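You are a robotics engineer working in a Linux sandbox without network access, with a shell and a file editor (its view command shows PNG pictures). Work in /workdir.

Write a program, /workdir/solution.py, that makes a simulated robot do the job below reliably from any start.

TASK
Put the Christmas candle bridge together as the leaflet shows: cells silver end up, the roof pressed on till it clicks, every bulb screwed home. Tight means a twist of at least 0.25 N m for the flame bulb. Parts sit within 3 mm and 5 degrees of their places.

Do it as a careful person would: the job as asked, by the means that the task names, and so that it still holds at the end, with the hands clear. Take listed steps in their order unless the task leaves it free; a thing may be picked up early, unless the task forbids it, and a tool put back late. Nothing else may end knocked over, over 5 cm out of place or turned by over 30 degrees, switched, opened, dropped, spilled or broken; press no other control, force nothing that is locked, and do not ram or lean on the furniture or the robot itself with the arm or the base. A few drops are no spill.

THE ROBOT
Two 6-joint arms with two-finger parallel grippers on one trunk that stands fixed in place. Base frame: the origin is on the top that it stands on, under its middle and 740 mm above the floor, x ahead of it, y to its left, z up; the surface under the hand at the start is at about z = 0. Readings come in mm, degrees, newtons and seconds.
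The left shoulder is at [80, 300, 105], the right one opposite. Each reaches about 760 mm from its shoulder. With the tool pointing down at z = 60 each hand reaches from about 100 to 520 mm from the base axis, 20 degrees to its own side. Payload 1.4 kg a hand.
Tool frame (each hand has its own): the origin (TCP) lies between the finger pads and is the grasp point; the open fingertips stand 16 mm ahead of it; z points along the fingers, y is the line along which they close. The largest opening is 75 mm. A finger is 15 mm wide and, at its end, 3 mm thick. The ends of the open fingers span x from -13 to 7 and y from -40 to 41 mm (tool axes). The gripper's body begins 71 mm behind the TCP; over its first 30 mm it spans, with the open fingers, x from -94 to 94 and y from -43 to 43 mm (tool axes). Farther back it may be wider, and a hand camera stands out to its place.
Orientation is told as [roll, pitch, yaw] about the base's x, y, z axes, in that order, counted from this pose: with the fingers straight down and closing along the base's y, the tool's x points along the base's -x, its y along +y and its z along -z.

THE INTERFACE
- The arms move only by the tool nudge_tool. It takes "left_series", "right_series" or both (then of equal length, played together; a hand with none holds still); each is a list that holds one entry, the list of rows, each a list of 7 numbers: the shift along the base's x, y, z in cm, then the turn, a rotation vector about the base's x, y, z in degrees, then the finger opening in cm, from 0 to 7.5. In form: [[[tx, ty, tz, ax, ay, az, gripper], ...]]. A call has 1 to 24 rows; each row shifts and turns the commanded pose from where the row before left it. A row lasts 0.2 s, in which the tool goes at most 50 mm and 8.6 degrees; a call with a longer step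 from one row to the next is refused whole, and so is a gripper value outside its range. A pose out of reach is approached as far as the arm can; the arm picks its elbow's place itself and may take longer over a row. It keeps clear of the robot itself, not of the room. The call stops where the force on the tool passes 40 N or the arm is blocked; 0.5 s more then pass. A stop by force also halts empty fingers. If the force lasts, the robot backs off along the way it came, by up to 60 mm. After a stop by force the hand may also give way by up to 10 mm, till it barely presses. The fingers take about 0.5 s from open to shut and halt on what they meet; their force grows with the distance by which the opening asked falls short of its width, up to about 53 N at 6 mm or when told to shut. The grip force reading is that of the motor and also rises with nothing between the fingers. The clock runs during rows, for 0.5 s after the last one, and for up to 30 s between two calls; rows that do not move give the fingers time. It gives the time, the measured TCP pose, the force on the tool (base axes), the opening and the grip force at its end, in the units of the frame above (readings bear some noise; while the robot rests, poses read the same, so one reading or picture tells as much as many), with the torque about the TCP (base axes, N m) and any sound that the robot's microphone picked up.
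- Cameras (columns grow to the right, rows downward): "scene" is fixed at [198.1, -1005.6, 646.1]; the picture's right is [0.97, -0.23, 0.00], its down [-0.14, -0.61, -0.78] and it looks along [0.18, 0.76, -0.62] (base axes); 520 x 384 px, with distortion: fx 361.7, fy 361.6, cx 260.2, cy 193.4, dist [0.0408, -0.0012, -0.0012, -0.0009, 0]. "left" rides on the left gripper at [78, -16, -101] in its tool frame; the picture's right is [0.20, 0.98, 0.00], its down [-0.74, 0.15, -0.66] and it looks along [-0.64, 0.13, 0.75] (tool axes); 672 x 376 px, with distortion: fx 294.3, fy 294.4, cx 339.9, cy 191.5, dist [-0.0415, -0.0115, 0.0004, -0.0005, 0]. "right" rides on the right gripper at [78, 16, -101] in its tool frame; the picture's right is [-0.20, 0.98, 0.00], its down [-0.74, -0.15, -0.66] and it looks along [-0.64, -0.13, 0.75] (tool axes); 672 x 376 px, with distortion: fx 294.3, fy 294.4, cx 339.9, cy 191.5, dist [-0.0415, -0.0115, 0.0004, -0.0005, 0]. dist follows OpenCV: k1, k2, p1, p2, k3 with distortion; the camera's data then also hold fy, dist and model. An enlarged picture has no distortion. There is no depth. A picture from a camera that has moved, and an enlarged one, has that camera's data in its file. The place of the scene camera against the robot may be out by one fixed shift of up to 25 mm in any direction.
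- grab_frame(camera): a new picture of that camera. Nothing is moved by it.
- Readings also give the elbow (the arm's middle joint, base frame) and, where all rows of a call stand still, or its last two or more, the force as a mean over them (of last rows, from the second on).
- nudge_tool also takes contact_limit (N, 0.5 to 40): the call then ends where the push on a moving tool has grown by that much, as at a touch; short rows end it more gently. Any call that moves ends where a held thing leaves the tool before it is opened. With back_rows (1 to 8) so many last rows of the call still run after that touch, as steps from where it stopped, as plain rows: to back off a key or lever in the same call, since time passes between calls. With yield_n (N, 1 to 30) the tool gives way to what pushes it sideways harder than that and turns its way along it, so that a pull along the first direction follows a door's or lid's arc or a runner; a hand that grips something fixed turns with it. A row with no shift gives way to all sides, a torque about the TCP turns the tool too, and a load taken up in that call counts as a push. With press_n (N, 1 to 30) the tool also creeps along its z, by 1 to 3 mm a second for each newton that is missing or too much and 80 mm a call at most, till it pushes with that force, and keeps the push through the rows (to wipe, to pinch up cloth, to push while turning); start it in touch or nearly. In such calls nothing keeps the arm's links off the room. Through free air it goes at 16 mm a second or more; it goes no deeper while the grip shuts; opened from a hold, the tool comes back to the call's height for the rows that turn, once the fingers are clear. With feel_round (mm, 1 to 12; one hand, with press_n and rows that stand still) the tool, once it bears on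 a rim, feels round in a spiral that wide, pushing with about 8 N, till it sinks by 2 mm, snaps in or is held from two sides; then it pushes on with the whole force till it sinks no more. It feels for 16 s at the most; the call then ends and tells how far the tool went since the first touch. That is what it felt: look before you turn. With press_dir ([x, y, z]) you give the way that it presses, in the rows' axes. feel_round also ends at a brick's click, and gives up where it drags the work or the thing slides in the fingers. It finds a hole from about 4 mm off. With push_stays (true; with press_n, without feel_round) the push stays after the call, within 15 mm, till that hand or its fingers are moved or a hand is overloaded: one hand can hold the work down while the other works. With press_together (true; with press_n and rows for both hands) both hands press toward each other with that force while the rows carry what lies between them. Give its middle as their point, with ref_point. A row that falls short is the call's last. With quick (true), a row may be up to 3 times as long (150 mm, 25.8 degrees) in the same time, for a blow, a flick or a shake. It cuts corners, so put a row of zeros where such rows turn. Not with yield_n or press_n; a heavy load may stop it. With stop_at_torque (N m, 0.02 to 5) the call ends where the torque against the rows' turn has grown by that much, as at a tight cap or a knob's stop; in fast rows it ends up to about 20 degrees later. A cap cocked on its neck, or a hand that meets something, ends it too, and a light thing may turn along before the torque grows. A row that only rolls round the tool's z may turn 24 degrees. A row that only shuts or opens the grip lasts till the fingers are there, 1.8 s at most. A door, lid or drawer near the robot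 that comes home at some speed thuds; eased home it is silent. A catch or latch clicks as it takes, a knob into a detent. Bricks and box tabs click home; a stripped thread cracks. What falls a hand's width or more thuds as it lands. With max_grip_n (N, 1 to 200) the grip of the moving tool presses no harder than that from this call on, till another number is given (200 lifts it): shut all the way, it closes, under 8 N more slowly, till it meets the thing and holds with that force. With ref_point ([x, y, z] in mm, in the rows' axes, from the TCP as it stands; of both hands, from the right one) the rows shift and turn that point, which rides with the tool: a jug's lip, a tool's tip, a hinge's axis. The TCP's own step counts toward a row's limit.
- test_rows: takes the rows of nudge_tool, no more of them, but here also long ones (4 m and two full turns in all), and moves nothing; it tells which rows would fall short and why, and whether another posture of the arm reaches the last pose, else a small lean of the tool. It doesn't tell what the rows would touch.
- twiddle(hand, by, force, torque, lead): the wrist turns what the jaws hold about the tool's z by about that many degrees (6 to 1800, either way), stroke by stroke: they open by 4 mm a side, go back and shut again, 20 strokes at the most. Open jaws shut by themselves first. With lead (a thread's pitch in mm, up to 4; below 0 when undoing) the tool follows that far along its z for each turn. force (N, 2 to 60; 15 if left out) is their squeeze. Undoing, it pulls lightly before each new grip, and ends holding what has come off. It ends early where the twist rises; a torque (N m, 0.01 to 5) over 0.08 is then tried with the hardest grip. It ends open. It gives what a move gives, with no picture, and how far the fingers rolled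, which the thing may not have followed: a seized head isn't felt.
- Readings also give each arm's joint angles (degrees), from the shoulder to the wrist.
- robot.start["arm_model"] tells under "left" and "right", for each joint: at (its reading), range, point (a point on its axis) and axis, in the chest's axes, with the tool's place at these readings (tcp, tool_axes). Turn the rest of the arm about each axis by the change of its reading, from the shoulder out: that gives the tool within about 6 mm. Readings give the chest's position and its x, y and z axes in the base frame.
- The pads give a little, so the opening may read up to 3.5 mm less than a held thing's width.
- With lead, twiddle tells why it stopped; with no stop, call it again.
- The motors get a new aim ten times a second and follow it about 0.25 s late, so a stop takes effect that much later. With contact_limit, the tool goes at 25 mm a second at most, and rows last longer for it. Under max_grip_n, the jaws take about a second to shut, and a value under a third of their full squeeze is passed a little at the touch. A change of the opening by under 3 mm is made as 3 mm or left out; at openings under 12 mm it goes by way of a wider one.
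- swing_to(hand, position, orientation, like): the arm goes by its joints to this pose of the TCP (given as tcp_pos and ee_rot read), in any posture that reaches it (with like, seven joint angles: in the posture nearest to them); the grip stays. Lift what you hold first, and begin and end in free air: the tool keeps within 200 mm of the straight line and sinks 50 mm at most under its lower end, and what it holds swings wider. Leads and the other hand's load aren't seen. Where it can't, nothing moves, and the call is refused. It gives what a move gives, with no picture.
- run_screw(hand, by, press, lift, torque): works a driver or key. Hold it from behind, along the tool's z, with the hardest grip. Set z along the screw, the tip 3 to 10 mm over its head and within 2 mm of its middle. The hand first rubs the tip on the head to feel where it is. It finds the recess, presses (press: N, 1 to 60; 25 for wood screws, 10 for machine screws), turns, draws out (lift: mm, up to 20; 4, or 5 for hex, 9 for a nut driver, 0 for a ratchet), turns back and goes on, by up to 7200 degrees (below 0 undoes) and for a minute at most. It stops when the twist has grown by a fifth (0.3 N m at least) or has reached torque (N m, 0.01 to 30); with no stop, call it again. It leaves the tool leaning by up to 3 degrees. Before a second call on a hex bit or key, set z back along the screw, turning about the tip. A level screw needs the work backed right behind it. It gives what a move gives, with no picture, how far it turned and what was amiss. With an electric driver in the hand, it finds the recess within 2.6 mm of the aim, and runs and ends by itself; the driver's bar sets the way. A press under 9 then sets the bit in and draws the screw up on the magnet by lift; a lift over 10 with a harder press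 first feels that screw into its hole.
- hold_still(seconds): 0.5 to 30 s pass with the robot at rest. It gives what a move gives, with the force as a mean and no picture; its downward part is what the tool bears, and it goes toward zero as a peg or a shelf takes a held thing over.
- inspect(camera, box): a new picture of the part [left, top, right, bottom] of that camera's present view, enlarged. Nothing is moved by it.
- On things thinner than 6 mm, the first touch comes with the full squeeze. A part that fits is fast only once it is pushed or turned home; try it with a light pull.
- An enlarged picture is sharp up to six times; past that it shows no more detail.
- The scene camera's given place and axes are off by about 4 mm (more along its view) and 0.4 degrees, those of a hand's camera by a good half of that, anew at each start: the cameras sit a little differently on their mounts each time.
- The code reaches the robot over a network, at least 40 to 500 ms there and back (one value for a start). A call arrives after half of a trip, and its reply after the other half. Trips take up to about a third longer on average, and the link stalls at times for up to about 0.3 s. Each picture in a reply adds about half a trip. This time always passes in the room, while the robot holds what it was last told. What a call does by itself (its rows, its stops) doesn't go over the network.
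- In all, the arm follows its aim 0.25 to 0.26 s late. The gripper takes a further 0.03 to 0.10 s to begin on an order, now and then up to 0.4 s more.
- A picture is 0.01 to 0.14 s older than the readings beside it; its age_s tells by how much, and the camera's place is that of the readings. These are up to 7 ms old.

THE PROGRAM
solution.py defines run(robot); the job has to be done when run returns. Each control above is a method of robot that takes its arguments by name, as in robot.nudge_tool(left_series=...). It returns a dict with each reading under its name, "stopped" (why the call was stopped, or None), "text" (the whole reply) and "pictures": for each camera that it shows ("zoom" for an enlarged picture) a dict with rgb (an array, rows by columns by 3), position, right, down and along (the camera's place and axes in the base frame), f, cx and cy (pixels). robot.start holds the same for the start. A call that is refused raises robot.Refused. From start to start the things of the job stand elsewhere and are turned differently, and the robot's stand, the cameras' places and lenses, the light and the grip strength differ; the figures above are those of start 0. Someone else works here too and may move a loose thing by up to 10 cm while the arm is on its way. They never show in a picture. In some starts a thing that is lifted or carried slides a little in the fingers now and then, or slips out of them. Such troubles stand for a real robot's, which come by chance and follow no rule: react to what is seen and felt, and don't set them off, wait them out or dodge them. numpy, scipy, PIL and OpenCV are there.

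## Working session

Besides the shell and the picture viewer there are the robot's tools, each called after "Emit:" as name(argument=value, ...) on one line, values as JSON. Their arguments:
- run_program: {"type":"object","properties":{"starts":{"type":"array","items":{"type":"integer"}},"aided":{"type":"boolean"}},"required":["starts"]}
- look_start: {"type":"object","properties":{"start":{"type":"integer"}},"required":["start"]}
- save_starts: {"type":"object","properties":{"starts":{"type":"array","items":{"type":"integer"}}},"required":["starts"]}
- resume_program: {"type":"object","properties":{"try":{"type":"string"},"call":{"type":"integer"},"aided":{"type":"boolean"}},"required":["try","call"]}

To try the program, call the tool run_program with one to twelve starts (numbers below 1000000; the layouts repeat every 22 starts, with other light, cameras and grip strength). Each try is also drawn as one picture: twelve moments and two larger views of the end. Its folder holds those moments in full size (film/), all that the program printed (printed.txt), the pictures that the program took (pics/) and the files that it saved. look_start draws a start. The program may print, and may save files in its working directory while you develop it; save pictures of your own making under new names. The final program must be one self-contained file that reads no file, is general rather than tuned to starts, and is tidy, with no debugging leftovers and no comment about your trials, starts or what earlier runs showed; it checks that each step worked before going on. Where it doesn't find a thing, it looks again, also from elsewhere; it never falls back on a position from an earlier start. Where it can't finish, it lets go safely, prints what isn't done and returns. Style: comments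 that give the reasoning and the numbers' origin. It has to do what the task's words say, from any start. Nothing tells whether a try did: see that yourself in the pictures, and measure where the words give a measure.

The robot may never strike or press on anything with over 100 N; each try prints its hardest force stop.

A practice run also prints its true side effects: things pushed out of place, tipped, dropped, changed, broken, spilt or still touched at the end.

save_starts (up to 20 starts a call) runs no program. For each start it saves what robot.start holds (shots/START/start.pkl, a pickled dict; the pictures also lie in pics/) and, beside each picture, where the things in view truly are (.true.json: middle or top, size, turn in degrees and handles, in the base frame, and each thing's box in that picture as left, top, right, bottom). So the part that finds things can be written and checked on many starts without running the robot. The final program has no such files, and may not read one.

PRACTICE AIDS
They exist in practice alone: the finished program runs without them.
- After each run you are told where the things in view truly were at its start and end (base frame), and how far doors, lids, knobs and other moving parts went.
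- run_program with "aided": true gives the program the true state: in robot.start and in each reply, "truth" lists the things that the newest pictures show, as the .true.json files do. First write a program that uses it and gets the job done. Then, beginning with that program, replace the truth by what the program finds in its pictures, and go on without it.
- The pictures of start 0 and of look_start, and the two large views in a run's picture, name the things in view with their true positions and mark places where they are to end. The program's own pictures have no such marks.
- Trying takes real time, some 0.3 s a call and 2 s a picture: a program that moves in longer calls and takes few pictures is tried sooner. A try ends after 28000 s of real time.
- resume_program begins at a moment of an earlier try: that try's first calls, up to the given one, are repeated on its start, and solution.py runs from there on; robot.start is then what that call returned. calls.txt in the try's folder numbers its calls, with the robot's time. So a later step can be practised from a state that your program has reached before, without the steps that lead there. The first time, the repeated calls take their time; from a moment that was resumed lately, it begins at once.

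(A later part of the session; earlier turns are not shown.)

```bash
cd /workdir && cat src/f_move.py
```

```text
# ---------------------------------------------------------------- moving an arm

class Trouble(Exception):
    """A step did not work; the job looks at where things are now and goes on from there."""


class Hand(Arm):
    """An arm that moves. Its angles q are those of the links: the motors' readings with the gears' play taken out."""
    # Both measured by stepping each joint to and fro: a motor stays this far behind its aim, and a link behind its motor.
    STICK = np.radians([0.04, 0.2, 0.17, 0.39, 0.35, 0.35])
    PLAY = np.radians([0.13, 0.13, 0.13, 0.09, 0.09, 0.1])

    def __init__(self, robot, hand, belief, sounds):
        super().__init__(robot.start, hand)
        self.robot, self.belief, self.sounds, self.reply = robot, belief, sounds, robot.start
        belief.add(self, np.diag(self.DOUBT ** 2))
        self.aim, self.motors, self.flank = read_pose(robot.start, hand), self.q, np.zeros(6)
        self.opening, self.load, self.parking = 75.0, None, None
        self.adrift = False  # whether a stop or a press has left it unclear where the robot's own aim is
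        self.barred = False  # whether the last move was cut short to keep off the robot's body
        self.first_picture = Picture(robot.start["pictures"][hand])
        self.mount = pose((78.2, 16.2 * self.sign, -100.6), self.camera[:3, :3])  # as the pictures' data have it
        self.bias = (self.aim @ self.mount - self.first_picture.given)[:3, 3]

    def reading(self, name):
        return np.array(self.reply[f"{self.hand}_{name}"], float)

    def call(self, control, **arguments):
        self.reply = control(**arguments)
        if self.reply.get("heard"):
            self.sounds.append(str(self.reply["heard"]))

    def lens(self, pic=None, opening=None):
        """A picture told where it was taken from and where the fingers are in it; or a stand-in, to see what one would show."""
        pic = pic or self.first_picture
        pic.T = self.eye()
        own = fingers(self.reading("finger_gap") if opening is None else opening) + CARRIAGE
        pic.covered = pic.grown(pic.paint(pic.blank(), own, self.tool()), 2)
        return pic

    def play(self, q, flank):
        """A link lags the way its motor last went, unless its weight holds it against one flank."""
        return self.PLAY * np.clip(self.terms(q)[3] / 0.15 - flank, -1, 1)

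    def send(self, aims, still=2, **options):
        """Play one row for each aim, then rows at rest. Returns why the arm stopped, or None."""
        steps = [gap(A, B) for A, B in zip([self.aim] + aims, aims)] + [np.zeros(6)] * still
        rows = [[*(s[:3] / 10), *np.degrees(s[3:]), float(self.opening) / 10] for s in steps]
        for i in range(0, len(rows), 24):
            self.call(self.robot.nudge_tool, **{self.hand + "_series": [rows[i:i + 24]]}, **options)
            stop = self.note(aims[i:i + 24])
            if stop:
                return stop
        return None

    def note(self, aims):
        """Take in the reply to a move. After a stop, or a row that fell short, the next rows count from where the tool is."""
        stop = self.reply["stopped"] or ("out of reach" if "out of reach" in self.reply["text"] else None)
        self.barred = "robot's body" in self.reply["text"]
        if stop:
            self.call(self.robot.hold_still, seconds=0.7)  # such a reply comes while the arm still moves
            aims, self.aim, self.adrift = [], read_pose(self.reply, self.hand), True
        motors = self.inverse(read_pose(self.reply, self.hand))
        way = [motors]
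        if aims:
            self.aim = aims[-1]
            way = self.inverse(np.array(aims))
            way = way + (motors - way[-1]) * np.linspace(0, 1, len(way) + 1)[1:, None]
        for q in way:
            self.flank = np.clip(self.flank + (q - self.motors) / self.PLAY, -1, 1)
            self.motors = q
        self.belief.arrive(self, motors + self.play(motors, self.flank))
        return stop

    def note_picture(self, pic):
        """Now and then an arm creeps on by a millimetre or two after its move; a picture tells the readings of its own moment."""
        self.motors = self.inverse(shifted(pic.given, self.bias) @ inv(self.mount))
        self.belief.arrive(self, self.motors + self.play(self.motors, self.flank))

    def aims_for(self, Q):
        """The poses to command so that the links pass through Q: each joint is led by what friction and play take."""
        lead = np.clip((self.inverse(self.aim) - self.motors) / self.STICK, -1, 1)
        flank, last, aims = self.flank, self.q, []
        for q in Q:
            lead = np.clip(lead + (q - last) / (0.15 * DEG), -1, 1)
            flank = np.clip(flank + (q - last) / (0.15 * DEG), -1, 1)
            aims.append(self.forward(np.clip(q - self.play(q, flank) + lead * self.STICK, *self.limits.T)))
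            last = q
        return aims

    def follow(self, Q, speed=42.0, still=2):
        """Go along the postures Q at `speed` mm a row at most, easing in and out of the corners. This ends within about 2 mm."""
        way = np.vstack([self.q, Q])
        way = way[np.r_[True, length(np.diff(way, axis=0)) > 1e-6]]
        if len(way) < 2:
            return None
        at = np.r_[0, np.cumsum(length(np.diff(way, axis=0)))]
        heads = unit(np.diff(way, axis=0) * LEVERS)
        corners = at[np.r_[True, (heads[1:] * heads[:-1]).sum(1) < 0.94, True]]
        fine = np.linspace(0, at[-1], int(at[-1] / 4) + 3)
        T = self.forward(np.array([np.interp(fine, at, x) for x in way.T]).T)
        shift = np.linalg.norm(np.diff(T[:, :3, 3], axis=0), axis=1)
        turn = np.linalg.norm(np.diff(T[:, :3, :3], axis=0), axis=(1, 2)) / math.sqrt(2)
        eased = np.sqrt(15 ** 2 + 50 * np.abs(fine[1:, None] - corners).min(1))
        # A row may be 50 mm and 8.6 degrees; the rest is left for the lead against friction.
        rows = np.r_[0, np.cumsum(np.max([shift / speed, turn / (6.5 * DEG), np.diff(fine) / eased], 0))]
        marks = np.interp(np.linspace(0, rows[-1], math.ceil(rows[-1]) + 1)[1:], rows, fine)
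        aims = self.aims_for(np.array([np.interp(marks, at, x) for x in way.T]).T)
        stop = self.send(in_short_steps(self.aim, aims), still)
        if still and not stop:
            # The robot does not tell where a press left its aim; where a free move ends shows it.
            astray = gap(T[-1], self.forward(self.q))
            if norm(astray[:3]) > (20 if self.adrift else 7) or norm(astray[3:]) > 3 * DEG:
                self.aim, self.adrift = moved(self.aim, astray), True
                return "it ended far from its aim"
            self.aim, self.adrift = shifted(self.aim, astray[:3] * (1.0 if self.adrift else 0.25)), False
        return stop

    def line(self, start, goal, step=6.0):
        """The postures along a straight way of the tool, without its beginning."""
        move = gap(start, goal)
        count = math.ceil(max(norm(move[:3]) / step, norm(move[3:]) / (3 * DEG), 1))
        return self.solve(np.array([moved(start, move * s) for s in np.arange(1, count + 1) / count]))

    def above(self, T, height):
        """The pose from which the tool comes down to T; at the end of its reach it is also drawn back, or it could not rise."""
        out = (T[..., :3, 3] - self.foot) * (1, 1, 0)
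        back = np.clip((np.linalg.norm(out, axis=-1, keepdims=True) - 620) / 100, 0, 0.6)
        return shifted(T, height * (EZ - back * unit(out)))

    def turn_joints(self, dq):
        """Add a small turn of the joints to the aim as it is. Calls that may yield run more smoothly, and scatter half as much."""
        T = self.forward(np.linspace(self.motors, self.motors + dq, int(length(dq) / 5) + 2))
        stop = self.send([moved(self.aim, gap(T[0], row)) for row in T[1:]], yield_n=30)
        if stop:
            raise Trouble(f"the {self.hand} hand was stopped: {stop}")

    def shift(self, X, d):
        """Shift the point X, which rides with the tool, by d. The wrist rests: it sticks for 3 mm whenever it turns back."""
        _, points, axes = self.links(self.q)
        self.turn_joints(np.r_[np.linalg.solve(cross(axes[:3], X - points[:3]).T, d), 0, 0, 0])

    def settle(self, goal, within):
        """Shift until the point between the pads is where the goal puts it, or the hand has met something just short of there.

        A sticking joint can make it hunt to and fro, so each time it is content with more."""
        for k in range(7):
            miss = goal[:3, 3] - self.tool()[:3, 3]
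            touches = self.reading("ft_force")[2] > 7.5  # in free air, friction shows as up to 4 N
            if norm(miss) < within + 0.35 * k or norm(miss) > 15 or k == 6 or touches:
                break
            self.shift(self.tool()[:3, 3], miss)
        if norm(miss) > 3.5:
            raise Trouble(f"the {self.hand} hand does not get to its place")

    def swing(self, T, height):
        """The shoulder's turn that lifts the pose T by this height, and where that leaves it.

        The work is about level with the shoulder, so this is nearly straight up, and no other joint's sticking bends the way."""
        _, points, axes = self.links(self.q)
        turn = height / cross(axes[1], T[:3, 3] - points[1])[2]
        return turn * np.eye(6)[1], turned(T, axes[1] * turn, points[1])

    def downward(self):
        """Straight down, as the readings have it."""
        return (self.forward(self.q)[:3, :3] @ self.tool()[:3, :3].T @ -EZ).tolist()

    def press(self, force, rows=4):
        """Creep down, by about a third of a millimetre for each row and newton, until the tool pushes with this force."""
        way, before = np.array(self.downward()), read_pose(self.reply, self.hand)
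        self.call(self.robot.nudge_tool, **{self.hand + "_series": [[[0] * 6 + [self.opening / 10]] * rows]},
                  press_n=force, press_dir=way.tolist())
        went = gap(before, read_pose(self.reply, self.hand))[:3] @ way
        self.note([shifted(self.aim, way * (went + force / 4 * (not self.adrift)))])
        self.adrift = True

    def lean_on(self, depth):
        """Put the aim so much lower: the soft arm then pushes on what it holds with about a newton for each millimetre."""
        self.send([shifted(self.aim, depth * np.array(self.downward()))], 0)

    def twist(self, X, turn):
        """Turn about the upright through X. Returns the torque against the turn."""
        start = self.tool()
        shares = np.linspace(0, 1, math.ceil(abs(turn) / (7 * DEG)) + 1)
        T = self.forward(self.solve(np.array([turned(start, EZ * turn * s, X) for s in shares])))
        if np.isnan(T).any():
            raise Trouble("the turn is out of reach")
        stop = self.send([moved(self.aim, gap(T[0], row)) for row in T[1:]])
        if stop:
            raise Trouble(f"the {self.hand} hand was stopped: {stop}")
        return -np.sign(turn) * self.reading("ft_torque")[2]

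    def set_opening(self, opening, force=200, rows=3):
        self.opening = opening
        self.send([], rows, max_grip_n=force)

    def balls(self, opening=None):
        """The hand and its load as balls in the tool's axes."""
        balls = hand_balls(self.sign, self.reading("finger_gap") if opening is None else opening)
        return balls if self.load is None else np.vstack([balls, self.load.kind.balls_at(self.load.grip)])

    def prisms(self, q):
        """This arm in the posture q, as an obstacle to the other."""
        eye, points, axes = self.links(q)
        links = [(pose(c), np.array([0, 0, 44.0]), 44.0) for c in arm_balls(points, axes)[0]]
        return links + [(eye @ self.tcp @ T, half, r) for T, half, r in (slab((-94, -62, -200), (100, 62, -50)),
                                                                       slab((-60, -50, -50), (30, 50, 30)))]


def in_short_steps(start, aims):
    """The same aims, with more put between wherever a step would be too long for one row."""
    short = []
    for aim in aims:
        step = gap(start, aim)
        count = int(max(norm(step[:3]) / 49, norm(step[3:]) / (8.4 * DEG))) + 1
        short += [moved(start, step * k / count) for k in range(1, count)] + [aim]
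        start = aim
    return short
```

```bash
cd /workdir && cat src/h_crew.py
```

```text
# ---------------------------------------------------------------- moving about and looking round

def clarity(rays):
    """How well a thing shows at the end of each ray, up to 1: near, and at a slant, since from above a cell is just a dot."""
    distance = np.linalg.norm(rays, axis=-1)
    slant = np.linalg.norm(rays[..., :2], axis=-1) / distance
    return (distance < 680) * np.minimum((380 / distance) ** 2, 1) * np.clip(slant / 0.55, 0.4, 1)


class Crew(Scene):
    """Both arms at the table: one works while the other keeps out of the way."""
    CRUISE = 75.0  # between two jobs a hand stays above this height: a sleeve on a peg reaches to 74 mm

    def __init__(self, robot):
        super().__init__(robot)
        self.rng, self.album, self.parked = np.random.default_rng(0), [], set()
        self.grid = self.wants = None
        self.perches = {hand: self.lookouts(hand) for hand in self.hands}

    def room(self, hand, without=(), floor=0.0, now=False):
        """The obstacles for one arm, with the other arm where it is parked, or where it is `now`."""
        fixed = [rod(58, (-12, 0, 0), (-12, 0, 115)), rod(30, (22, 0, 60), (-175, 0, 600))]  # the mast between the arms
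        for arm in self.hands:
            foot = (arm.base[:3, 3] + arm.foot) * (0.5, 0.5, 0)
            fixed += [rod(50, foot, foot + 140 * EZ), slab(foot - (37, 101, 0), foot + (37, 101, 22))]
            if arm is not hand and (now or arm.parking is not None):
                fixed += arm.prisms(arm.q if now else arm.parking)
        behind = [slab((TABLE[1, 0], -1500, 0), (900, 1500, 1500))]
        if self.leaflet is None:
            behind.append(slab((120, -690, 0), (900, 250, 300)))  # wherever behind the bridge it may stand
        fixed += [(self.site @ T, half, r) for T, half, r in behind]
        for thing in self.things + [self.leaflet] * bool(self.leaflet):
            if thing not in without and not thing.holder:
                fixed += [(self.where(thing) @ T, half, r) for T, half, r in thing.kind.prisms]
        return Room(hand, fixed, floor)

    def go(self, hand, q, floor=CRUISE, still=3):
        """Bring an arm to the posture q by a free way."""
        if hand.leeway(q) < 0:
            raise Trouble("out of reach")
        balls = hand.balls(None if hand.load else max(hand.opening, hand.reading("finger_gap")))
        way = find_route(self.room(hand, floor=floor, now=True), hand.q, q, balls, self.rng)
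        if way is None and floor > 0:
            way = find_route(self.room(hand, now=True), hand.q, q, balls, self.rng)
        if way is None:
            raise Trouble("no free way")
        self.parked.discard(hand)
        stop = hand.follow(np.array(way[1:]), still=still)
        if stop:
            raise Trouble(f"the {hand.hand} arm was stopped on its way: {stop}")

    def find_parking(self, hand):
        """A raised posture that is turned outward as far as there is room, with the elbow over the arm's own foot."""
        Q = np.radians([(turn, back, 80 - back, 80, 90, 0) for back in (0, -15, -30) for turn in (-75, -95, -55, -115, -35, -135)])
        hand.parking = Q[np.argmax(np.minimum(self.room(hand).clearance(Q, hand.balls(75)), 22))]

    def park(self, hand):
        if hand not in self.parked:
            self.go(hand, hand.parking, still=0)
            self.parked.add(hand)

    def use(self, hand):
        for other in self.hands:
            if other is not hand:
                self.park(other)

    def look(self, hand):
        """Take a picture and learn from it. Returns the things seen."""
        data = self.robot.grab_frame(camera=hand.hand)["pictures"][hand.hand]
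        pic = self.picture(hand, data)
        seen = self.study(hand, pic)
        if self.leaflet is None:
            self.album.append((hand, [h.q for h in self.hands], hand.reading("finger_gap"), data))
        else:
            self.tick_off(pic)
        return seen

    def look_from(self, hand, q, floor):
        """Look from the posture q; where the arm does not get there, what it sees instead will do."""
        self.use(hand)
        with contextlib.suppress(Trouble):
            self.go(hand, q, floor)
        self.look(hand)

    def look_at(self, hand, X):
        q = self.best_view(hand, X[None], np.ones(1), 130)[0]
        if q is not None:
            self.look_from(hand, q, 110)

    def enlarged(self, hand, X, size):
        """A picture of what lies within `size` mm of the points X."""
        whole = hand.lens()
        uv = whole.project(np.atleast_2d(X))
        half = np.ptp(uv, axis=0) / 2 + size * whole.scale(np.atleast_2d(X)[0])
        half = np.clip(max(half[0] / whole.w, half[1] / whole.h), 0.09, 0.41) * np.array([whole.w, whole.h])
        middle = np.clip((uv.min(0) + uv.max(0)) / 2, half + 1, (whole.w, whole.h) - half - 1)
        box = [int(a) for a in (*(middle - half), *(middle + half))]
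        return self.picture(hand, self.robot.inspect(camera=hand.hand, box=box)["pictures"]["zoom"])

    def measure_fingers(self, hand):
        """Find the fingertips in the first pictures: the camera sits some 2 mm differently on its mount each time."""
        views = []
        for *_, data in [entry for entry in self.album if entry[0] is hand]:
            pic = Picture(data, self.gains[hand.hand])
            pic.T = pose()
            pic.covered[int(pic.c[1] + 0.34 * pic.f):] = 1  # farther back the fingers' shape is only roughly modelled
            views.append((pic, []))
        fit = fit_edges(views, fingers(hand.reading("finger_gap")), hand.tcp, spread(2, 0.15), (12, 8, 5, 3, 2))
        if fit.share > 0.5:
            hand.tcp = fit.T

    def table_points(self):
        """Points spread over the part of the table that an arm can reach."""
        grid = np.stack(np.meshgrid(*(np.arange(lo + 15, hi, 30.0) for lo, hi in TABLE.T), [10.0]), -1).reshape(-1, 3)
        X = apply(self.site, grid)
        keep = np.min([np.linalg.norm(X - hand.foot, axis=1) for hand in self.hands], 0) < 760
        if self.leaflet:
            keep &= LEAFLET.pieces[0].distance(apply(inv(self.leaflet.T), X)) > 0
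        return X[keep]

    def lookouts(self, hand):
        """Postures, but for the first joint, in which the camera looks down from 270 to 480 mm; few of all postures do."""
        Q = np.radians(self.rng.uniform((0, -45, 45, 35, 40, -112), (0, 40, 130, 84, 140, 112), (25000, 6)))
        eye = hand.forward(Q) @ hand.camera
        return Q[(eye[:, 2, 2] < -0.72) & (eye[:, 2, 3] > 270) & (eye[:, 2, 3] < 480)]

    def best_view(self, hand, X, wants, floor, with_bridge=False):
        """The posture that shows most of the wanted points X at little travel: it, its worth, and how well each point shows."""
        Q = self.rng.choice(self.perches[hand], 900)
        Q[:, 0] = np.radians(self.rng.uniform(-115, 85, len(Q)))
        eye, lens = hand.eye(Q), hand.lens()
        keep = (eye @ hand.tcp)[:, 2, 3] > floor + 35

        def showing(eyes, points):
            C = apply(inv(eyes), points)
            return lens.shows(lens.pixels(C), 25) * clarity(points - eyes[:, None, :3, 3])

        if with_bridge:
            keep &= (showing(eye, apply(self.bridge.T, STEPS)) > 0).sum(1) >= 4
        Q, shown = Q[keep][:300], showing(eye[keep][:300], X)
        worth = shown @ wants / (1 + length(Q - hand.q) / 1500) * (length(Q - hand.q) > 60)
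        room, order = self.room(hand, floor=floor), np.argsort(-worth)
        for some in (order[i:i + 30] for i in range(0, len(order), 30)):
            for k in some[room.clearance(Q[some], hand.balls()) > 25]:
                return Q[k], worth[k], shown[k]
        return None, 0.0, None

    def tick_off(self, pic):
        """Lower the wish to look again at the points of the table that this picture shows bare or explained."""
        uv = pic.project(self.grid)
        ok = pic.shows(uv, 10)
        u, v = np.round(uv[ok]).astype(int).T
        odd = pic.grown(pic.grown(~(pic.shades["table"] | self.explained(pic)), -1), 10)
        self.wants[ok] *= 1 - clarity(self.grid[ok] - pic.T[:3, 3]) * np.where(odd[v, u], 0.15, 0.9)

    def all_found(self):
        return all(len(self.loose(kind)) + sum(t.kind is kind for t in self.placed()) >= kind.count for kind in PARTS + HOLDERS)

    def search(self, near=None, least=0, most=40):
        """Look over the table from ever new places, first round the point `near`, until no part is missing."""
        if near is not None:
            self.wants = 0.02 + (np.linalg.norm((self.grid - near)[:, :2], axis=1) < 130)
        for k in range(most):
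            if k >= least and self.all_found():
                break
            # A thing that was seen only once or twice counts for as much as a hand's breadth of unseen table.
            unsure = [apply(t.T, t.kind.centre) for t in self.things if t.sightings < 3]
            X, wants = np.vstack([self.grid, *unsure]), np.r_[self.wants, np.full(len(unsure), 12 * self.wants.max())]
            views = {hand: self.best_view(hand, X, wants, 130) for hand in self.hands}
            hand = max(views, key=lambda h: views[h][1] * (0.5 if h in self.parked else 1))
            q, _, shown = views[hand]
            if q is not None:
                self.look_from(hand, q, 110)
                self.wants *= 1 - 0.3 * shown[:len(self.grid)]

    def rise(self):
        """Lift both hands blindly. They start at the top of what they reach with the fingers down, so they also lean outward."""
        for hand in self.hands:
            T, outward = hand.aim, rot(EZ * hand.sign * hand.q[0])
            hand.send([moved(T, k * np.r_[12 * EZ, outward @ EY * -3.2 * DEG]) for k in range(1, 11)], 0)

    def spot_bridge(self):
        """Look from high up until the bridge is found. These postures are drawn back and turned inward, so nothing is near."""
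        for hand in self.hands[::-1]:
            home = hand.q
            for turn in (22, 45, 0):
                hand.follow(np.radians([[max(turn, hand.q[0] / DEG * (turn == 0)), -15, 92, 84, 62, 90]]), still=3)
                data = self.robot.grab_frame(camera=hand.hand)["pictures"][hand.hand]
                self.gains[hand.hand] = balance(data)
                pic = self.picture(hand, data)
                T, score = find_bridge(pic)
                if score > 0.33:
                    self.bridge = self.add(BRIDGE, T)
                    if self.track(hand, pic, self.bridge, T):
                        self.site = self.bridge.T
                        return
                    self.forget(self.bridge)
            hand.follow(home[None], still=0)
        raise Trouble("the bridge is nowhere to be seen")

    def survey(self):
        """Calibrate both arms on the bridge, then find everything else."""
        self.rise()
        self.spot_bridge()
        for hand in self.hands:
            self.find_parking(hand)
        X = self.table_points()
        # The leaflet stands behind the bridge; its front edge has to be seen before anything goes lower.
        wants = 1.0 + 3 * (np.abs(apply(inv(self.site), X)[:, 0] - 100) < 70)
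        for hand in self.hands[::-1]:
            self.use(hand)
            for k in range(7):
                q, _, shown = self.best_view(hand, X, wants, 215, with_bridge=k < 5)
                if q is not None:
                    self.look_from(hand, q, 190)
                    wants *= 1 - 0.6 * shown
                if k == 1:
                    self.measure_fingers(hand)
                    hand.set_opening(0, rows=1)  # shut fingers hide less
            self.site = self.bridge.T
        self.review()
        self.search()

    def review(self):
        """Go through the first pictures again, now that it is known where they were taken from."""
        now = {hand: hand.q for hand in self.hands}

        def pictures():
            for hand, postures, opening, data in self.album:
                for arm, q in zip(self.hands, postures):
                    self.belief.arrive(arm, q)
                yield hand, self.picture(hand, data, opening)

        self.find_leaflet(pic for _, pic in pictures())
        self.grid = self.table_points()
        self.wants = np.ones(len(self.grid))
        for hand, pic in pictures():
            self.study(hand, pic)
            self.tick_off(pic)
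        for hand, q in now.items():
            self.belief.arrive(hand, q)
```

```bash
cd /workdir && cat tmp/calls.py tmp/raw.py tmp/rp.py; ls runs/045_start218 runs/045_start217 | head -40; ls runs/045_start218/pics | wc -l; cat runs/045_start218/printed.txt | head -30
```

```text
import pickle,sys,numpy as np
D=pickle.load(open(f'runs/{sys.argv[1]}/log.pkl','rb'))
for i,(n,k,r,_) in enumerate(D['log']):
    j=i+1+D['first']
    if int(sys.argv[2])<=j<=int(sys.argv[3]):
        h=[h for h in ('left','right') if h+'_series' in k]
        if not h: print(j,n,k); continue
        h=h[0]; R=np.array(k[h+'_series'][0])
        print(j,h,len(R),'sum',(R[:,:6].sum(0)*[10,10,10,1,1,1]).round(1).tolist(),{a:b for a,b in k.items() if 'series' not in a},r[h+'_tcp_pos'],r[h+'_ee_rot'],'F',r[h+'_ft_force'],'gap',r[h+'_finger_gap'],r['stopped'] or '')
# raw.py RUN n1 n2 ... : the raw pictures of those calls as one sheet
from dev import *
run=sys.argv[1]; D=loadlog(run); f=D.get('first',0); ims=[]
for n in map(int,sys.argv[2:]):
    r=D['log'][n-1-f][2]; p=list(r['pictures'].values())[0]; ims.append(cv2.resize(np.ascontiguousarray(p['rgb'][...,::-1]),(525,295),interpolation=cv2.INTER_CUBIC))
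sheet(ims,'tmp/a.png',3,1,labels=sys.argv[2:])
# offline replay of a logged try with the present code: G=prog(); c=resume(G,run,checkpoint)
from dev import *
import traceback
class End(Exception): pass
class Replay:
    class Refused(Exception): pass
    def __init__(s,run,at=0):
        s.D=loadlog(run); s.first=s.D.get('first',0); s.n=max(at-s.first,0); s.start=s.D['start'] if s.n==0 else s.D['log'][s.n-1][2]
    def __getattr__(s,name):
        def f(**k):
            if s.n>=len(s.D['log']): raise End('log ends')
            n,kk,r,_=s.D['log'][s.n]
            if n!=name: raise End(f'call {s.n+s.first+1}: {name} instead of {n}')
            s.n+=1; return r
        return f
def prog(*extra):
    g={}; fs=sorted(glob.glob('/workdir/src/[a-z]_*.py'))+['/workdir/tmp/rec.py','/workdir/tmp/dbg.py','/workdir/tmp/hooks.py']+['/workdir/'+e for e in extra]
    src=''.join(open(f).read() for f in fs); open('/tmp/lib.py','w').write(src); os.makedirs('/tmp/dry',exist_ok=True); os.chdir('/tmp/dry'); exec(compile(src,'/tmp/lib.py','exec'),g); return g
def resume(g,run,at,cls,src=None):
    R=g['Recorder'](Replay(run,at)); R.first=at
    c=g[cls](R) if at==0 else g['load_state'](f'/workdir/runs/{src or run}/state{at}.pkl',R,g[cls]); return c
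def passive(c,hand,until,act):
    """feed the logged moves to the hand, and call act() at each enlarged picture"""
    R=c.robot; P=[v for v in R.__dict__.values() if isinstance(v,Replay)][0]
    while P.n+P.first<until:
        n=P.D['log'][P.n][0]
        if n=='inspect': act()
        elif n=='grab_frame': c.look(hand)
        else: hand.reply=getattr(R,n)(); hand.note([])
runs/045_start217:
calls.txt
film
film.png
pics
printed.txt
solution.py

runs/045_start218:
calls.txt
film
film.png
pics
printed.txt
solution.py
1342
the roof: the roof is not where it was
dish 3: the dish does not sit in the fingers as it should
sleeve 3: the sleeve has shifted in the fingers
bulb 4: no bulb can be reached
bulb 4: no bulb can be reached
bulb 4: the right arm was stopped on its way: stopped in row 24 (right hand): the held thing left the tool; the commanded pose is now the measured one
bulb 4: no bulb can be reached
bulb 4: the left arm was stopped on its way: out of reach
bulb 4: the left arm was stopped on its way: out of reach
bulb 4: the left arm was stopped on its way: out of reach
bulb 4: the left arm was stopped on its way: out of reach
bulb 4: the left arm was stopped on its way: out of reach
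bulb 4: the left arm was stopped on its way: out of reach
bulb 4: the left arm was stopped on its way: out of reach
bulb 4: the left arm was stopped on its way: out of reach
Not done: bulb 4, bulb 3
```

```bash
cd /workdir && cat tmp/main.py tmp/dbg.py tmp/hooks.py tmp/rec.py; cat b.sh build.sh; head -c 1500 runs/045_start218/calls.txt
```

```text
RESUME=None
def run(robot):
    c=begin(robot,Job,RESUME)
    try:
        try:
            if c.grid is None: c.survey()
            while c.open_goals():
                goal=c.open_goals()[0]
                if not c.achieve(goal): break
                c.done.add(goal)
        except (Trouble, robot.Refused) as why: print(why)
        c.leave(); verdict(c); tell(c,'done',len(c.done),c.sounds,'troubles',len(_nt),'calls',len(c.robot.log),'t',max(h.reply['t'] for h in c.hands),'cpu',round(time.process_time()))
    except Exception: traceback.print_exc(); say(c,traceback.format_exc())
    c.robot.save()

# ---- development only
def _draw(c,pic,things,k=1.0):
    im=cv2.resize(cv2.cvtColor(pic.rgb.clip(0,255).astype(np.uint8),cv2.COLOR_RGB2BGR),None,fx=k,fy=k)
    for t in things:
        X,uv,n,o=edge_points(pic,t.kind.pieces,c.where(t),c.others(pic,t),8)
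        for p in uv: cv2.circle(im,tuple(np.round(((p+.5)*k-.5)*8).astype(int).tolist()),10,(0,255,0) if t is not c.bridge else (255,255,0),-1,cv2.LINE_AA,shift=3)
    return im
def snapshot(c,pic,things,name):
    cv2.imwrite(f'd{len(c.robot.log)+c.robot.first:04d}_{name}.jpg',_draw(c,pic,things))
def f2(v,n=2): return np.round(np.asarray(v,float),n).tolist()
def say(c,*a): print(f'[{len(c.robot.log)+c.robot.first}]',*a)
def status(h): return f"F{f2(h.reading('ft_force'),1)} M{f2(h.reading('ft_torque'))} gap {h.reading('finger_gap')} gf {h.reading('finger_force')} stop {h.reply['stopped']} "+' '.join(f'{k}={v}' for k,v in h.reply.items() if 'sound' in k or 'heard' in k)
def checkpoint(c):
    n=len(c.robot.log)+c.robot.first; dump_state(c,f'state{n}.pkl'); print('checkpoint',n)
def begin(robot,cls,resume=None):
    R=Recorder(robot); R.first=0
    if resume is None or robot.start['t']==0: c=cls(R)
    else:
        R.first=resume[1]; c=load_state(f'/workdir/runs/{resume[0]}/state{resume[1]}.pkl',R,cls)
    R.state=lambda:{h.hand:h.q for h in c.hands}
    return c

# ---- development only: logging by wrapping; everything goes to dev.txt, important lines to the print
_log=open('dev.txt','w')
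def say(c,*a): print(f'[{len(c.robot.log)+c.robot.first}]',*a,file=_log,flush=True)
_print=print
def tell(c,*a): say(c,*a); _print(*a)
def print(*a,**k): _print(*a,**k) if k else _print('PRINT',*a,file=_log,flush=True)
def checkpoint(c):
    n=len(c.robot.log)+c.robot.first; dump_state(c,f'state{n}.pkl'); say(c,'checkpoint',n,'t',max(h.reply['t'] for h in c.hands),'cpu',round(time.process_time()))
def wrap_(cls,name,after=None,before=None):
    f=getattr(cls,name)
    def g(self,*a,**k):
        if before: before(self,*a,**k)
        r=f(self,*a,**k)
        if after: after(self,r,*a,**k)
        return r
    setattr(cls,name,g)
_C=[]
def extras(r): return {k:v for k,v in r.items() if not k.startswith(('left_','right_','chest','text','pictures','truth','stopped','arm_model','stops so far')) and k!='t' and 'joints allow' not in k}
def status(h): return f"F{f2(h.reading('ft_force'),1)} M{f2(h.reading('ft_torque'))} gap {h.reading('finger_gap')} gf {h.reading('finger_force')} {h.reply['stopped'] or ''} {extras(h.reply) or ''}"
def off_(c,hand,goal):
    M=c.offset(hand,goal); return f"{f2(M[:3,3]-goal.depth*EZ,1)} tilt {f2(np.degrees(M[:2,2]),1)}"
def lean_of(G): return round(math.degrees(math.atan2(-G[2,0],-G[2,2])))
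def g6(a,b): return f2(gap(a,b)*[1,1,1,57.3,57.3,57.3],1)
def _enl(c,pic,*a,**k): c.pic=pic
wrap_(Crew,'enlarged',_enl)
def _fit(c,fit,pic,thing,*a,**k): c.__dict__.setdefault('fits',{})[thing.kind.name]=f'{fit.hits}/{fit.total}'
wrap_(Scene,'fit',_fit)
def _sight(c,r,hand,goal,**k):
    say(c,'  sight',off_(c,hand,goal),c.fits[hand.load.kind.name],c.fits['bridge'],'' if c.watched else 'NOT FOUND'); snapshot(c,c.pic,[hand.load,c.bridge],'sight')
wrap_(Fitter,'sight',_sight)
def _w0(c,hand,pic): c.g1=hand.load.grip
def _w(c,r,hand,pic):
    c.watched=r
    if not r: say(c,'  watch failed',c.fits[hand.load.kind.name]); snapshot(c,c.pic,[hand.load],'watchfail')
    d=gap(c.g1,hand.load.grip)
    if norm(d[:3])>2.5 or norm(d[3:])>4*DEG: say(c,'  SLID',g6(c.g1,hand.load.grip))
wrap_(Handler,'watch',_w,_w0)
def _goal(c,hand,goal): c.goal=goal; say(c,'thread',goal.name,'lean',lean_of(inv(hand.load.grip)))
wrap_(Fitter,'thread',None,_goal)
def _press(h,r,force,*k):
    c=_C[0]; say(c,'  press',force,k or '',off_(c,h,c.goal) if h.load and getattr(c,'goal',None) else '',status(h))
wrap_(Hand,'press',_press)
def _take0(c,hand,t,hold,P,G): c.goal=None; say(c,'take',t.kind.name,hand.hand,f2(t.T[:3,3],0),'tilt',round(angle(t.T[:3,2],EZ)/DEG),'lean',lean_of(inv(P)@G),'w',hold.width); c.g0=inv(G)@P
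def _take(c,r,hand,t,*a): say(c,'  taken',g6(c.g0,t.grip),c.fits[t.kind.name],status(hand)); snapshot(c,c.pic,[t],'held')
wrap_(Handler,'take',_take,_take0)
wrap_(Handler,'lay',None,lambda c,h,T:(setattr(c,'goal',None),say(c,'lay',f2(T[:3,3],0))))
wrap_(Planner,'choose',lambda c,r,things,goal,**k:say(c,'choose',goal.name,len(things),'cost',round(r[0][0],1),'stations' if r[1] else ''))
wrap_(Planner,'strokes',lambda c,r,*a:say(c,'strokes',r[0].hand,'lean',5*r[1],'stroke',round(r[3]/DEG)))
wrap_(Hand,'twist',lambda h,r,X,turn:say(_C[0],'  twist',round(turn/DEG),status(h)))
def _peer(c,r,hand,t):
    if not r: say(c,'  peer failed',c.fits.get(t.kind.name)); snapshot(c,c.pic,[t],'peerfail')
wrap_(Handler,'peer',_peer)
def _ex(c,M,hand,goal,hs):
    say(c,'  examine',goal.name,c.fits.get(goal.kind.name),c.fits['bridge'],'NONE' if M is None else f'{f2(M[:3,3],1)} {f2(np.degrees(M[:2,2]),1)}','bridge',f2(gap(c.site,c.bridge.T)[[0,1,5]]*[1,1,57.3],1)); snapshot(c,c.pic,[c.parts[goal],c.bridge],'done')
wrap_(Fitter,'examine',_ex)
def _stop(h,aims):
    if h.reply['stopped'] or extras(h.reply): say(_C[0],'  !!',h.hand,status(h)[:400])
wrap_(Hand,'note',None,_stop)
def _fol(h,r,Q,speed=45,still=2,**k):
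    d=gap(h.forward(Q[-1]),h.forward(h.q))
    if still and (norm(d[:3])>4.5 or norm(d[3:])>2*DEG): say(_C[0],'  astray',f2(d*[1,1,1,57,57,57],1),status(h))
wrap_(Hand,'follow',_fol)
def _tj(h,r,dq):
    c=_C[0]
    if h.load and getattr(c,'goal',None) and not dq[2]: say(c,'  swing',off_(c,h,c.goal),status(h))
wrap_(Hand,'turn_joints',_tj)
def census(c): return ' '.join(f'{k.name}:{len(c.loose(k))}' for k in PARTS+HOLDERS)
wrap_(Crew,'search',lambda c,r,*a,**k:say(c,'searched',census(c)),lambda c,*a,**k:say(c,'search',a,k))
def _att(c,goal): say(c,'==',goal.name); checkpoint(c); c.robot.save()
wrap_(Job,'attempt',None,_att)
_ti=Trouble.__init__
def _tr(s,*a):
    _ti(s,*a)
    if _C: say(_C[0],'TROUBLE',*a,[f.name for f in traceback.extract_stack()[-6:-1] if f.name!='g'])
Trouble.__init__=_tr
_begin=begin
def begin(*a):
    c=_begin(*a); _C[:]=[c]; return c
_dump=dump_state
def dump_state(c,path): c.__dict__.pop('pic',None); _dump(c,path)
def verdict(c):
    R=c.robot; R.truth={}; r=R.grab_frame(camera='scene'); p=Picture(r['pictures']['scene'])
    if not R.truth: return
    for s in STEPS:
        u,v=p.project(apply(c.bridge.T,s+(-20,0,20))); R.inspect(camera='scene',box=[int(u-22),int(v-30),int(u+22),int(v+30)])
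    want={'green cell':[43,43],'cottage roof':[67],'drip dish':[46,46,70,70,94],'candle sleeve':[74,74,98,98,122],'flame bulb':[124,124,148,148,172]}; out=[]
    for n,zs in want.items():
        L=[t for (m,x),t in R.truth.items() if m==n and (np.abs(apply(inv(c.bridge.T),x)[:2]-(-34,0))<(70,190)).all()]; U=[]
        for t in L:
            if not any(norm(np.subtract(t['centre'],u['centre']))<8 for u in U): U.append(t)
        U.sort(key=lambda t:t['centre'][2])
        if len(U)!=len(zs) or any(abs(t['centre'][2]-z)>1.5 or (t['tilt']>3 and (n!='candle sleeve' or t['tilt']<177)) for t,z in zip(U,zs)): out.append(f"{n} {[(round(t['centre'][2]),t['tilt']) for t in U]}")
    tell(c,'VERDICT',out or 'all in place')
_nt=[]
def _tr(s,*a):
    _ti(s,*a); _nt.append(a)
    if _C: say(_C[0],'TROUBLE',*a,[f.name for f in traceback.extract_stack()[-6:-1] if f.name!='g'])
Trouble.__init__=_tr

_ach=Job.achieve
_pr=print
def print(*a,**k):
    e=sys.exc_info()[1]
    if e is not None and not isinstance(e,Trouble): _print('FAULT',repr(e)[:200]); _pr('FAULT',traceback.format_exc())
    _pr(*a,**k)
import sys

# ---- development only: records every call with its reply
import pickle, time, traceback
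class Recorder:
    def __init__(s, robot): s.robot=robot; s.start=robot.start; s.Refused=robot.Refused; s.log=[]; s.truth={}; s.take(robot.start)
    def take(s,r):
        for t in r.get('truth',[]): s.truth[t['name'],tuple(t['centre'])]=t
    def __getattr__(s,name):
        def f(**k):
            r=getattr(s.robot,name)(**k); s.take(r); s.log.append((name,k,{**{a:b for a,b in r.items() if a!='truth'},'pictures':{c:{a:b for a,b in p.items() if a!='rgb'} for c,p in r.get('pictures',{}).items()}},s.state() if r.get('pictures') else None)); return r
        return f
    def state(s): return None
    def save(s,**k): pickle.dump(dict(**k,first=s.__dict__.get('first',0),start=s.start,log=s.log,truth=s.truth),open('log.pkl','wb'))
class _P(pickle.Pickler):
    def persistent_id(s,o):
        if isinstance(o,Kind): return ('kind',o.name)
        if isinstance(o,Recorder) or type(o).__name__=='Dummy': return ('robot',)
        if isinstance(o,type) and globals().get(o.__name__) is o: return ('class',o.__name__)
        if 'Hold' in globals() and isinstance(o,Hold): return ('hold',)+[(k.name,i) for k in HOLDS for i,h in enumerate(HOLDS[k]) if h is o][0]
        if 'Goal' in globals() and isinstance(o,Goal): return ('goal',o.name)
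def dump_state(c,path):
    album,c.album=c.album,[]; shots=c.__dict__.pop('shots',None); per,c.perches=c.perches,{h:p[:1500].astype(np.float32) for h,p in c.perches.items()}
    with open(path,'wb') as f: _P(f).dump(c)
    c.album=album; c.perches=per
    if shots: c.shots=shots
def load_state(path,robot,cls=None):
    kinds={k.name:k for k in PARTS+HOLDERS+(BRIDGE,LEAFLET)}
    class U(pickle.Unpickler):
        def persistent_load(s,p):
            return {'kind':lambda:kinds[p[1]],'robot':lambda:robot,'class':lambda:globals()[p[1]],'hold':lambda:HOLDS[kinds[p[1]]][p[2]],'goal':lambda:[g for g in GOALS if g.name==p[1]][0]}[p[0]]()
    c=U(open(path,'rb')).load()
    if cls: c.__class__=cls
    c.__dict__.setdefault('mishaps',[])
    for h in c.hands: h.__dict__.setdefault('barred',False)
    c.perches={h:p.astype(float) for h,p in c.perches.items()}
    return c
#!/bin/bash
cd /workdir; ./build.sh src/[a-z]_*.py tmp/rec.py tmp/dbg.py tmp/hooks.py "$@"
#!/bin/bash
# usage: build.sh file... -> solution.py
cat "$@" > /workdir/solution.py; python3 -m py_compile /workdir/solution.py
1 2.8 s nudge_tool
2 5.5 s nudge_tool
3 10.4 s nudge_tool
4 10.6 s grab_frame
5 16.5 s nudge_tool
6 17.8 s nudge_tool
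7 20.1 s nudge_tool
8 20.3 s grab_frame
9 24.2 s nudge_tool
10 24.4 s grab_frame
11 25.9 s nudge_tool
12 28.4 s nudge_tool
13 28.6 s grab_frame
14 31.0 s nudge_tool
15 31.2 s grab_frame
16 33.6 s nudge_tool
17 33.8 s grab_frame
18 38.3 s nudge_tool
19 38.5 s grab_frame
20 40.8 s nudge_tool
21 40.9 s grab_frame
22 46.1 s nudge_tool
23 52.2 s nudge_tool
24 57.6 s nudge_tool
25 57.8 s grab_frame
26 60.1 s nudge_tool
27 60.3 s grab_frame
28 61.8 s nudge_tool
29 63.9 s nudge_tool
30 64.0 s grab_frame
31 69.7 s nudge_tool
32 72.8 s nudge_tool
33 73.0 s grab_frame
34 75.5 s nudge_tool
35 75.7 s grab_frame
36 78.3 s nudge_tool
37 78.5 s grab_frame
38 81.3 s nudge_tool
39 81.5 s grab_frame
40 91.7 s nudge_tool
41 95.8 s nudge_tool
42 98.5 s nudge_tool
43 98.7 s grab_frame
44 102.2 s nudge_tool
45 102.4 s grab_frame
46 108.3 s nudge_tool
47 108.5 s grab_frame
48 111.3 s nudge_tool
49 111.4 s grab_frame
50 117.3 s nudge_tool
51 117.4 s grab_frame
52 120.4 s nudge_tool
53 120.6 s grab_frame
54 125.9 s nudge_tool
55 126.1 s grab_frame
56 129.7 s nudge_tool
57 130.0 s grab_frame
58 135.8 s nudge_tool
59 137.9 s nudge_tool
60 138.1 s grab_frame
61 143.9 s nudge_tool
62 145.2 s nudge_tool
63 145.4 s grab_frame
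64 148.1 s nudge_tool
65 148.2 s grab_frame
66 150.8 s nudge_tool
67 151.0 s grab_frame
68 156.8 s nudge_tool
69 158.1 s nudge_tool
70 158.3 s grab_frame
71 161.9 s nud
```

```bash
cd /workdir && ls runs/045_start217/pics | tail -5; cat runs/045_start217/pics/$(ls runs/045_start217/pics | grep json | tail -1); echo; tail -150 runs/045_start217/calls.txt | awk '{printf "%s:%s:%s ", $1,$2,substr($4,1,1)}'; echo; cat tools.py | head -40; cat dev.py | head -60
```

```text
984_zoom.png
991_zoom.json
991_zoom.png
998_zoom.json
998_zoom.png
{"position": [309.1, 2.2, 194.1], "right": [0.6052, 0.7853, 0.1305], "down": [0.1279, -0.2577, 0.9577], "along": [0.7857, -0.563, -0.2564], "f": 546.8, "cx": 335.3, "cy": 229.4, "age_s": 0.023}
1063:1798.4:n 1064:1800.4:n 1065:1800.7:i 1066:1805.7:n 1067:1807.5:n 1068:1808.5:n 1069:1811.0:n 1070:1813.4:n 1071:1815.8:n 1072:1816.8:n 1073:1819.1:n 1074:1819.4:i 1075:1824.4:n 1076:1826.2:n 1077:1827.2:n 1078:1829.6:n 1079:1832.0:n 1080:1834.5:n 1081:1835.5:n 1082:1838.0:n 1083:1838.3:i 1084:1843.3:n 1085:1845.1:n 1086:1846.1:n 1087:1848.5:n 1088:1850.9:n 1089:1852.0:n 1090:1853.6:n 1091:1853.9:i 1092:1857.7:n 1093:1859.5:n 1094:1860.5:n 1095:1862.9:n 1096:1863.9:n 1097:1865.5:n 1098:1865.8:i 1099:1867.2:n 1100:1869.0:n 1101:1875.4:n 1102:1881.0:n 1103:1881.3:g 1104:1882.0:i 1105:1883.8:n 1106:1885.4:n 1107:1888.1:n 1108:1888.4:g 1109:1893.3:n 1110:1893.7:g 1111:1894.3:i 1112:1896.3:n 1113:1897.9:n 1114:1903.6:n 1115:1903.9:g 1116:1907.3:n 1117:1907.6:g 1118:1913.6:n 1119:1915.0:n 1120:1915.3:g 1121:1921.3:n 1122:1923.5:n 1123:1923.8:g 1124:1927.7:n 1125:1928.0:g 1126:1928.6:i 1127:1930.6:n 1128:1933.9:n 1129:1934.2:g 1130:1938.6:n 1131:1938.9:g 1132:1939.5:i 1133:1941.1:n 1134:1943.6:n 1135:1943.9:g 1136:1950.7:n 1137:1951.0:g 1138:1951.7:i 1139:1953.7:n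 1140:1955.3:n 1141:1958.3:n 1142:1958.7:g 1143:1963.9:n 1144:1964.2:g 1145:1964.8:i 1146:1966.8:n 1147:1968.5:n 1148:1971.9:n 1149:1972.2:g 1150:1978.1:n 1151:1978.4:g 1152:1979.1:i 1153:1981.1:n 1154:1981.4:i 1155:1983.4:n 1156:1989.1:n 1157:1991.5:n 1158:1991.8:g 1159:1995.5:n 1160:1995.8:g 1161:1998.3:n 1162:1998.7:g 1163:2006.3:n 1164:2007.7:n 1165:2008.0:g 1166:2008.6:i 1167:2010.6:n 1168:2010.9:i 1169:2012.7:n 1170:2018.4:n 1171:2019.4:n 1172:2019.7:g 1173:2027.5:n 1174:2028.5:n 1175:2028.8:g 1176:2029.4:i 1177:2031.5:n 1178:2031.8:i 1179:2033.6:n 1180:2036.7:n 1181:2037.0:g 1182:2042.2:n 1183:2042.5:g 1184:2043.2:i 1185:2045.2:n 1186:2045.5:i 1187:2047.4:n 1188:2051.1:n 1189:2051.4:g 1190:2057.6:n 1191:2059.4:n 1192:2059.7:g 1193:2065.7:n 1194:2067.5:n 1195:2067.8:g 1196:2074.1:n 1197:2074.4:g 1198:2075.0:i 1199:2077.1:n 1200:2077.3:i 1201:2079.1:n 1202:2084.8:n 1203:2086.1:n 1204:2086.4:g 1205:2094.2:n 1206:2095.8:n 1207:2096.1:g 1208:2096.8:i 1209:2098.7:n 1210:2099.1:i 1211:2101.0:n 1212:2105.3:n 
import cv2, numpy as np, sys
def sheet(paths, out, cols=3, scale=1.0, labels=None):
    ims=[cv2.imread(p) if isinstance(p,str) else p for p in paths]
    h=max(i.shape[0] for i in ims); w=max(i.shape[1] for i in ims)
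    rows=(len(ims)+cols-1)//cols
    S=np.zeros((rows*h,cols*w,3),np.uint8)
    for k,i in enumerate(ims):
        i=i.copy()
        lab=labels[k] if labels else (paths[k] if isinstance(paths[k],str) else str(k))
        cv2.putText(i,str(lab)[-40:],(3,14),0,0.5,(0,0,0),3);cv2.putText(i,str(lab)[-40:],(3,14),0,0.5,(0,255,255),1)
        S[k//cols*h:k//cols*h+i.shape[0],k%cols*w:k%cols*w+i.shape[1]]=i
    if scale!=1: S=cv2.resize(S,None,fx=scale,fy=scale,interpolation=cv2.INTER_AREA if scale<1 else cv2.INTER_CUBIC)
    cv2.imwrite(out,S)
def plot(series,w=300,h=220,title='',dots=True):
    """series: list of (x,y)"""
    im=np.full((h,w,3),255,np.uint8); X=np.concatenate([np.asarray(s[0],float) for s in series]); Y=np.concatenate([np.asarray(s[1],float) for s in series])
    x0,x1,y0,y1=X.min(),X.max()+1e-9,Y.min(),Y.max()+1e-9
    cols=[(200,0,0),(0,140,0),(0,0,220),(0,150,200),(180,0,180),(120,120,0),(0,0,0)]
    f=lambda x,y:np.c_[35+(np.asarray(x)-x0)/(x1-x0)*(w-45),h-20-(np.asarray(y)-y0)/(y1-y0)*(h-40)].astype(np.int32)
    if y0<0<y1: cv2.polylines(im,[f([x0,x1],[0,0])],False,(200,200,200))
    for k,(x,y) in enumerate(series):
        P=f(x,y); cv2.polylines(im,[P],False,cols[k%7],1,cv2.LINE_AA)
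        if dots:
            for p in P: cv2.circle(im,tuple(p.tolist()),1,cols[k%7],-1)
    for t,p in((f'{y1:.3g}',(0,28)),(f'{y0:.3g}',(0,h-20)),(f'{x0:.3g}',(35,h-4)),(f'{x1:.3g}',(w-45,h-4)),(title,(90,12))): cv2.putText(im,t,p,0,0.38,(0,0,0),1,cv2.LINE_AA)
    return im
if __name__=='__main__':
    sheet(sys.argv[4:],sys.argv[1],int(sys.argv[2]),float(sys.argv[3]))

import sys,pickle,json,glob,os,time,re
import numpy as np, cv2
np.set_printoptions(suppress=True,linewidth=200,precision=2)
from tools import sheet
def load(*names):
    g={}
    exec(compile(''.join(open(f'/workdir/src/{n}.py').read() for n in names)+open('/workdir/tmp/rec.py').read(),'lib','exec'),g)
    return g
def loadpic(path):
    d=json.load(open(path[:-4]+'.json')); d['rgb']=cv2.cvtColor(cv2.imread(path),cv2.COLOR_BGR2RGB); return d
def overlay(g,pic,items,k=1,others=(),check=True):
    im=cv2.resize(cv2.cvtColor(pic.rgb.clip(0,255).astype(np.uint8),cv2.COLOR_RGB2BGR),None,fx=k,fy=k,interpolation=cv2.INTER_CUBIC)
    for pieces,T in items:
        X,uv,n,o=g['edge_points'](pic,pieces,T,others,4)
        if not len(X): continue
        d,good=g['find_edges'](pic,uv,n,np.array([str(s.colour) for s in pieces])[o],3)
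        for p,a,b in zip(uv,d,good):
            cv2.circle(im,tuple(np.round(((p+.5)*k-.5)*8).astype(int).tolist()),8,(0,255,0) if b and abs(a)<1.3 else (255,0,255),-1,shift=3)
    return im
ALL=[os.path.basename(f)[:-3] for f in sorted(glob.glob('/workdir/src/[a-z]_*.py'))]
def draw(g,c,pic,k=1.0):
    im=cv2.resize(cv2.cvtColor(pic.rgb.clip(0,255).astype(np.uint8),cv2.COLOR_RGB2BGR),None,fx=k,fy=k,interpolation=cv2.INTER_CUBIC)
    for t in c.things+[c.leaflet]*bool(c.leaflet):
        T=c.where(t); p=None
        for s in t.kind.pieces:
            C=pic.outline(s.corners,T)
            if C is not None:
                p=((pic.pixels(C).clip(-4e3,4e3)+.5)*k-.5); cv2.polylines(im,[np.round(p*8).astype(np.int32)],True,(0,255,0) if t.sightings>2 else (255,0,255),1,cv2.LINE_AA,3)
        if p is not None and t.kind.name not in('bridge','leaflet'): cv2.putText(im,t.kind.name[:6]+str(t.sightings),tuple((p.max(0)).astype(int).tolist()),0,.4,(0,255,255),1,cv2.LINE_AA)
    return im

class LazyPic(dict):
    def __missing__(s,k):
        if k!='rgb': raise KeyError(k)
        return cv2.cvtColor(cv2.imread(s.path),cv2.COLOR_BGR2RGB)
def loadlog(run):
    D=pickle.load(open(f'/workdir/runs/{run}/log.pkl','rb'))
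    fs=sorted((f for f in glob.glob(f'/workdir/runs/{run}/pics/*.png') if not os.path.basename(f).startswith('000')),key=lambda f:int(os.path.basename(f).split('_')[0]))
    P=[(r['pictures'],c) for n,k,r,_ in D['log'] for c in r.get('pictures',{})]
    for (d,c),f in zip(P,fs[len(fs)-len(P):]):
        assert c in f; d[c]=LazyPic(d[c]); d[c].path=f
    return D
```

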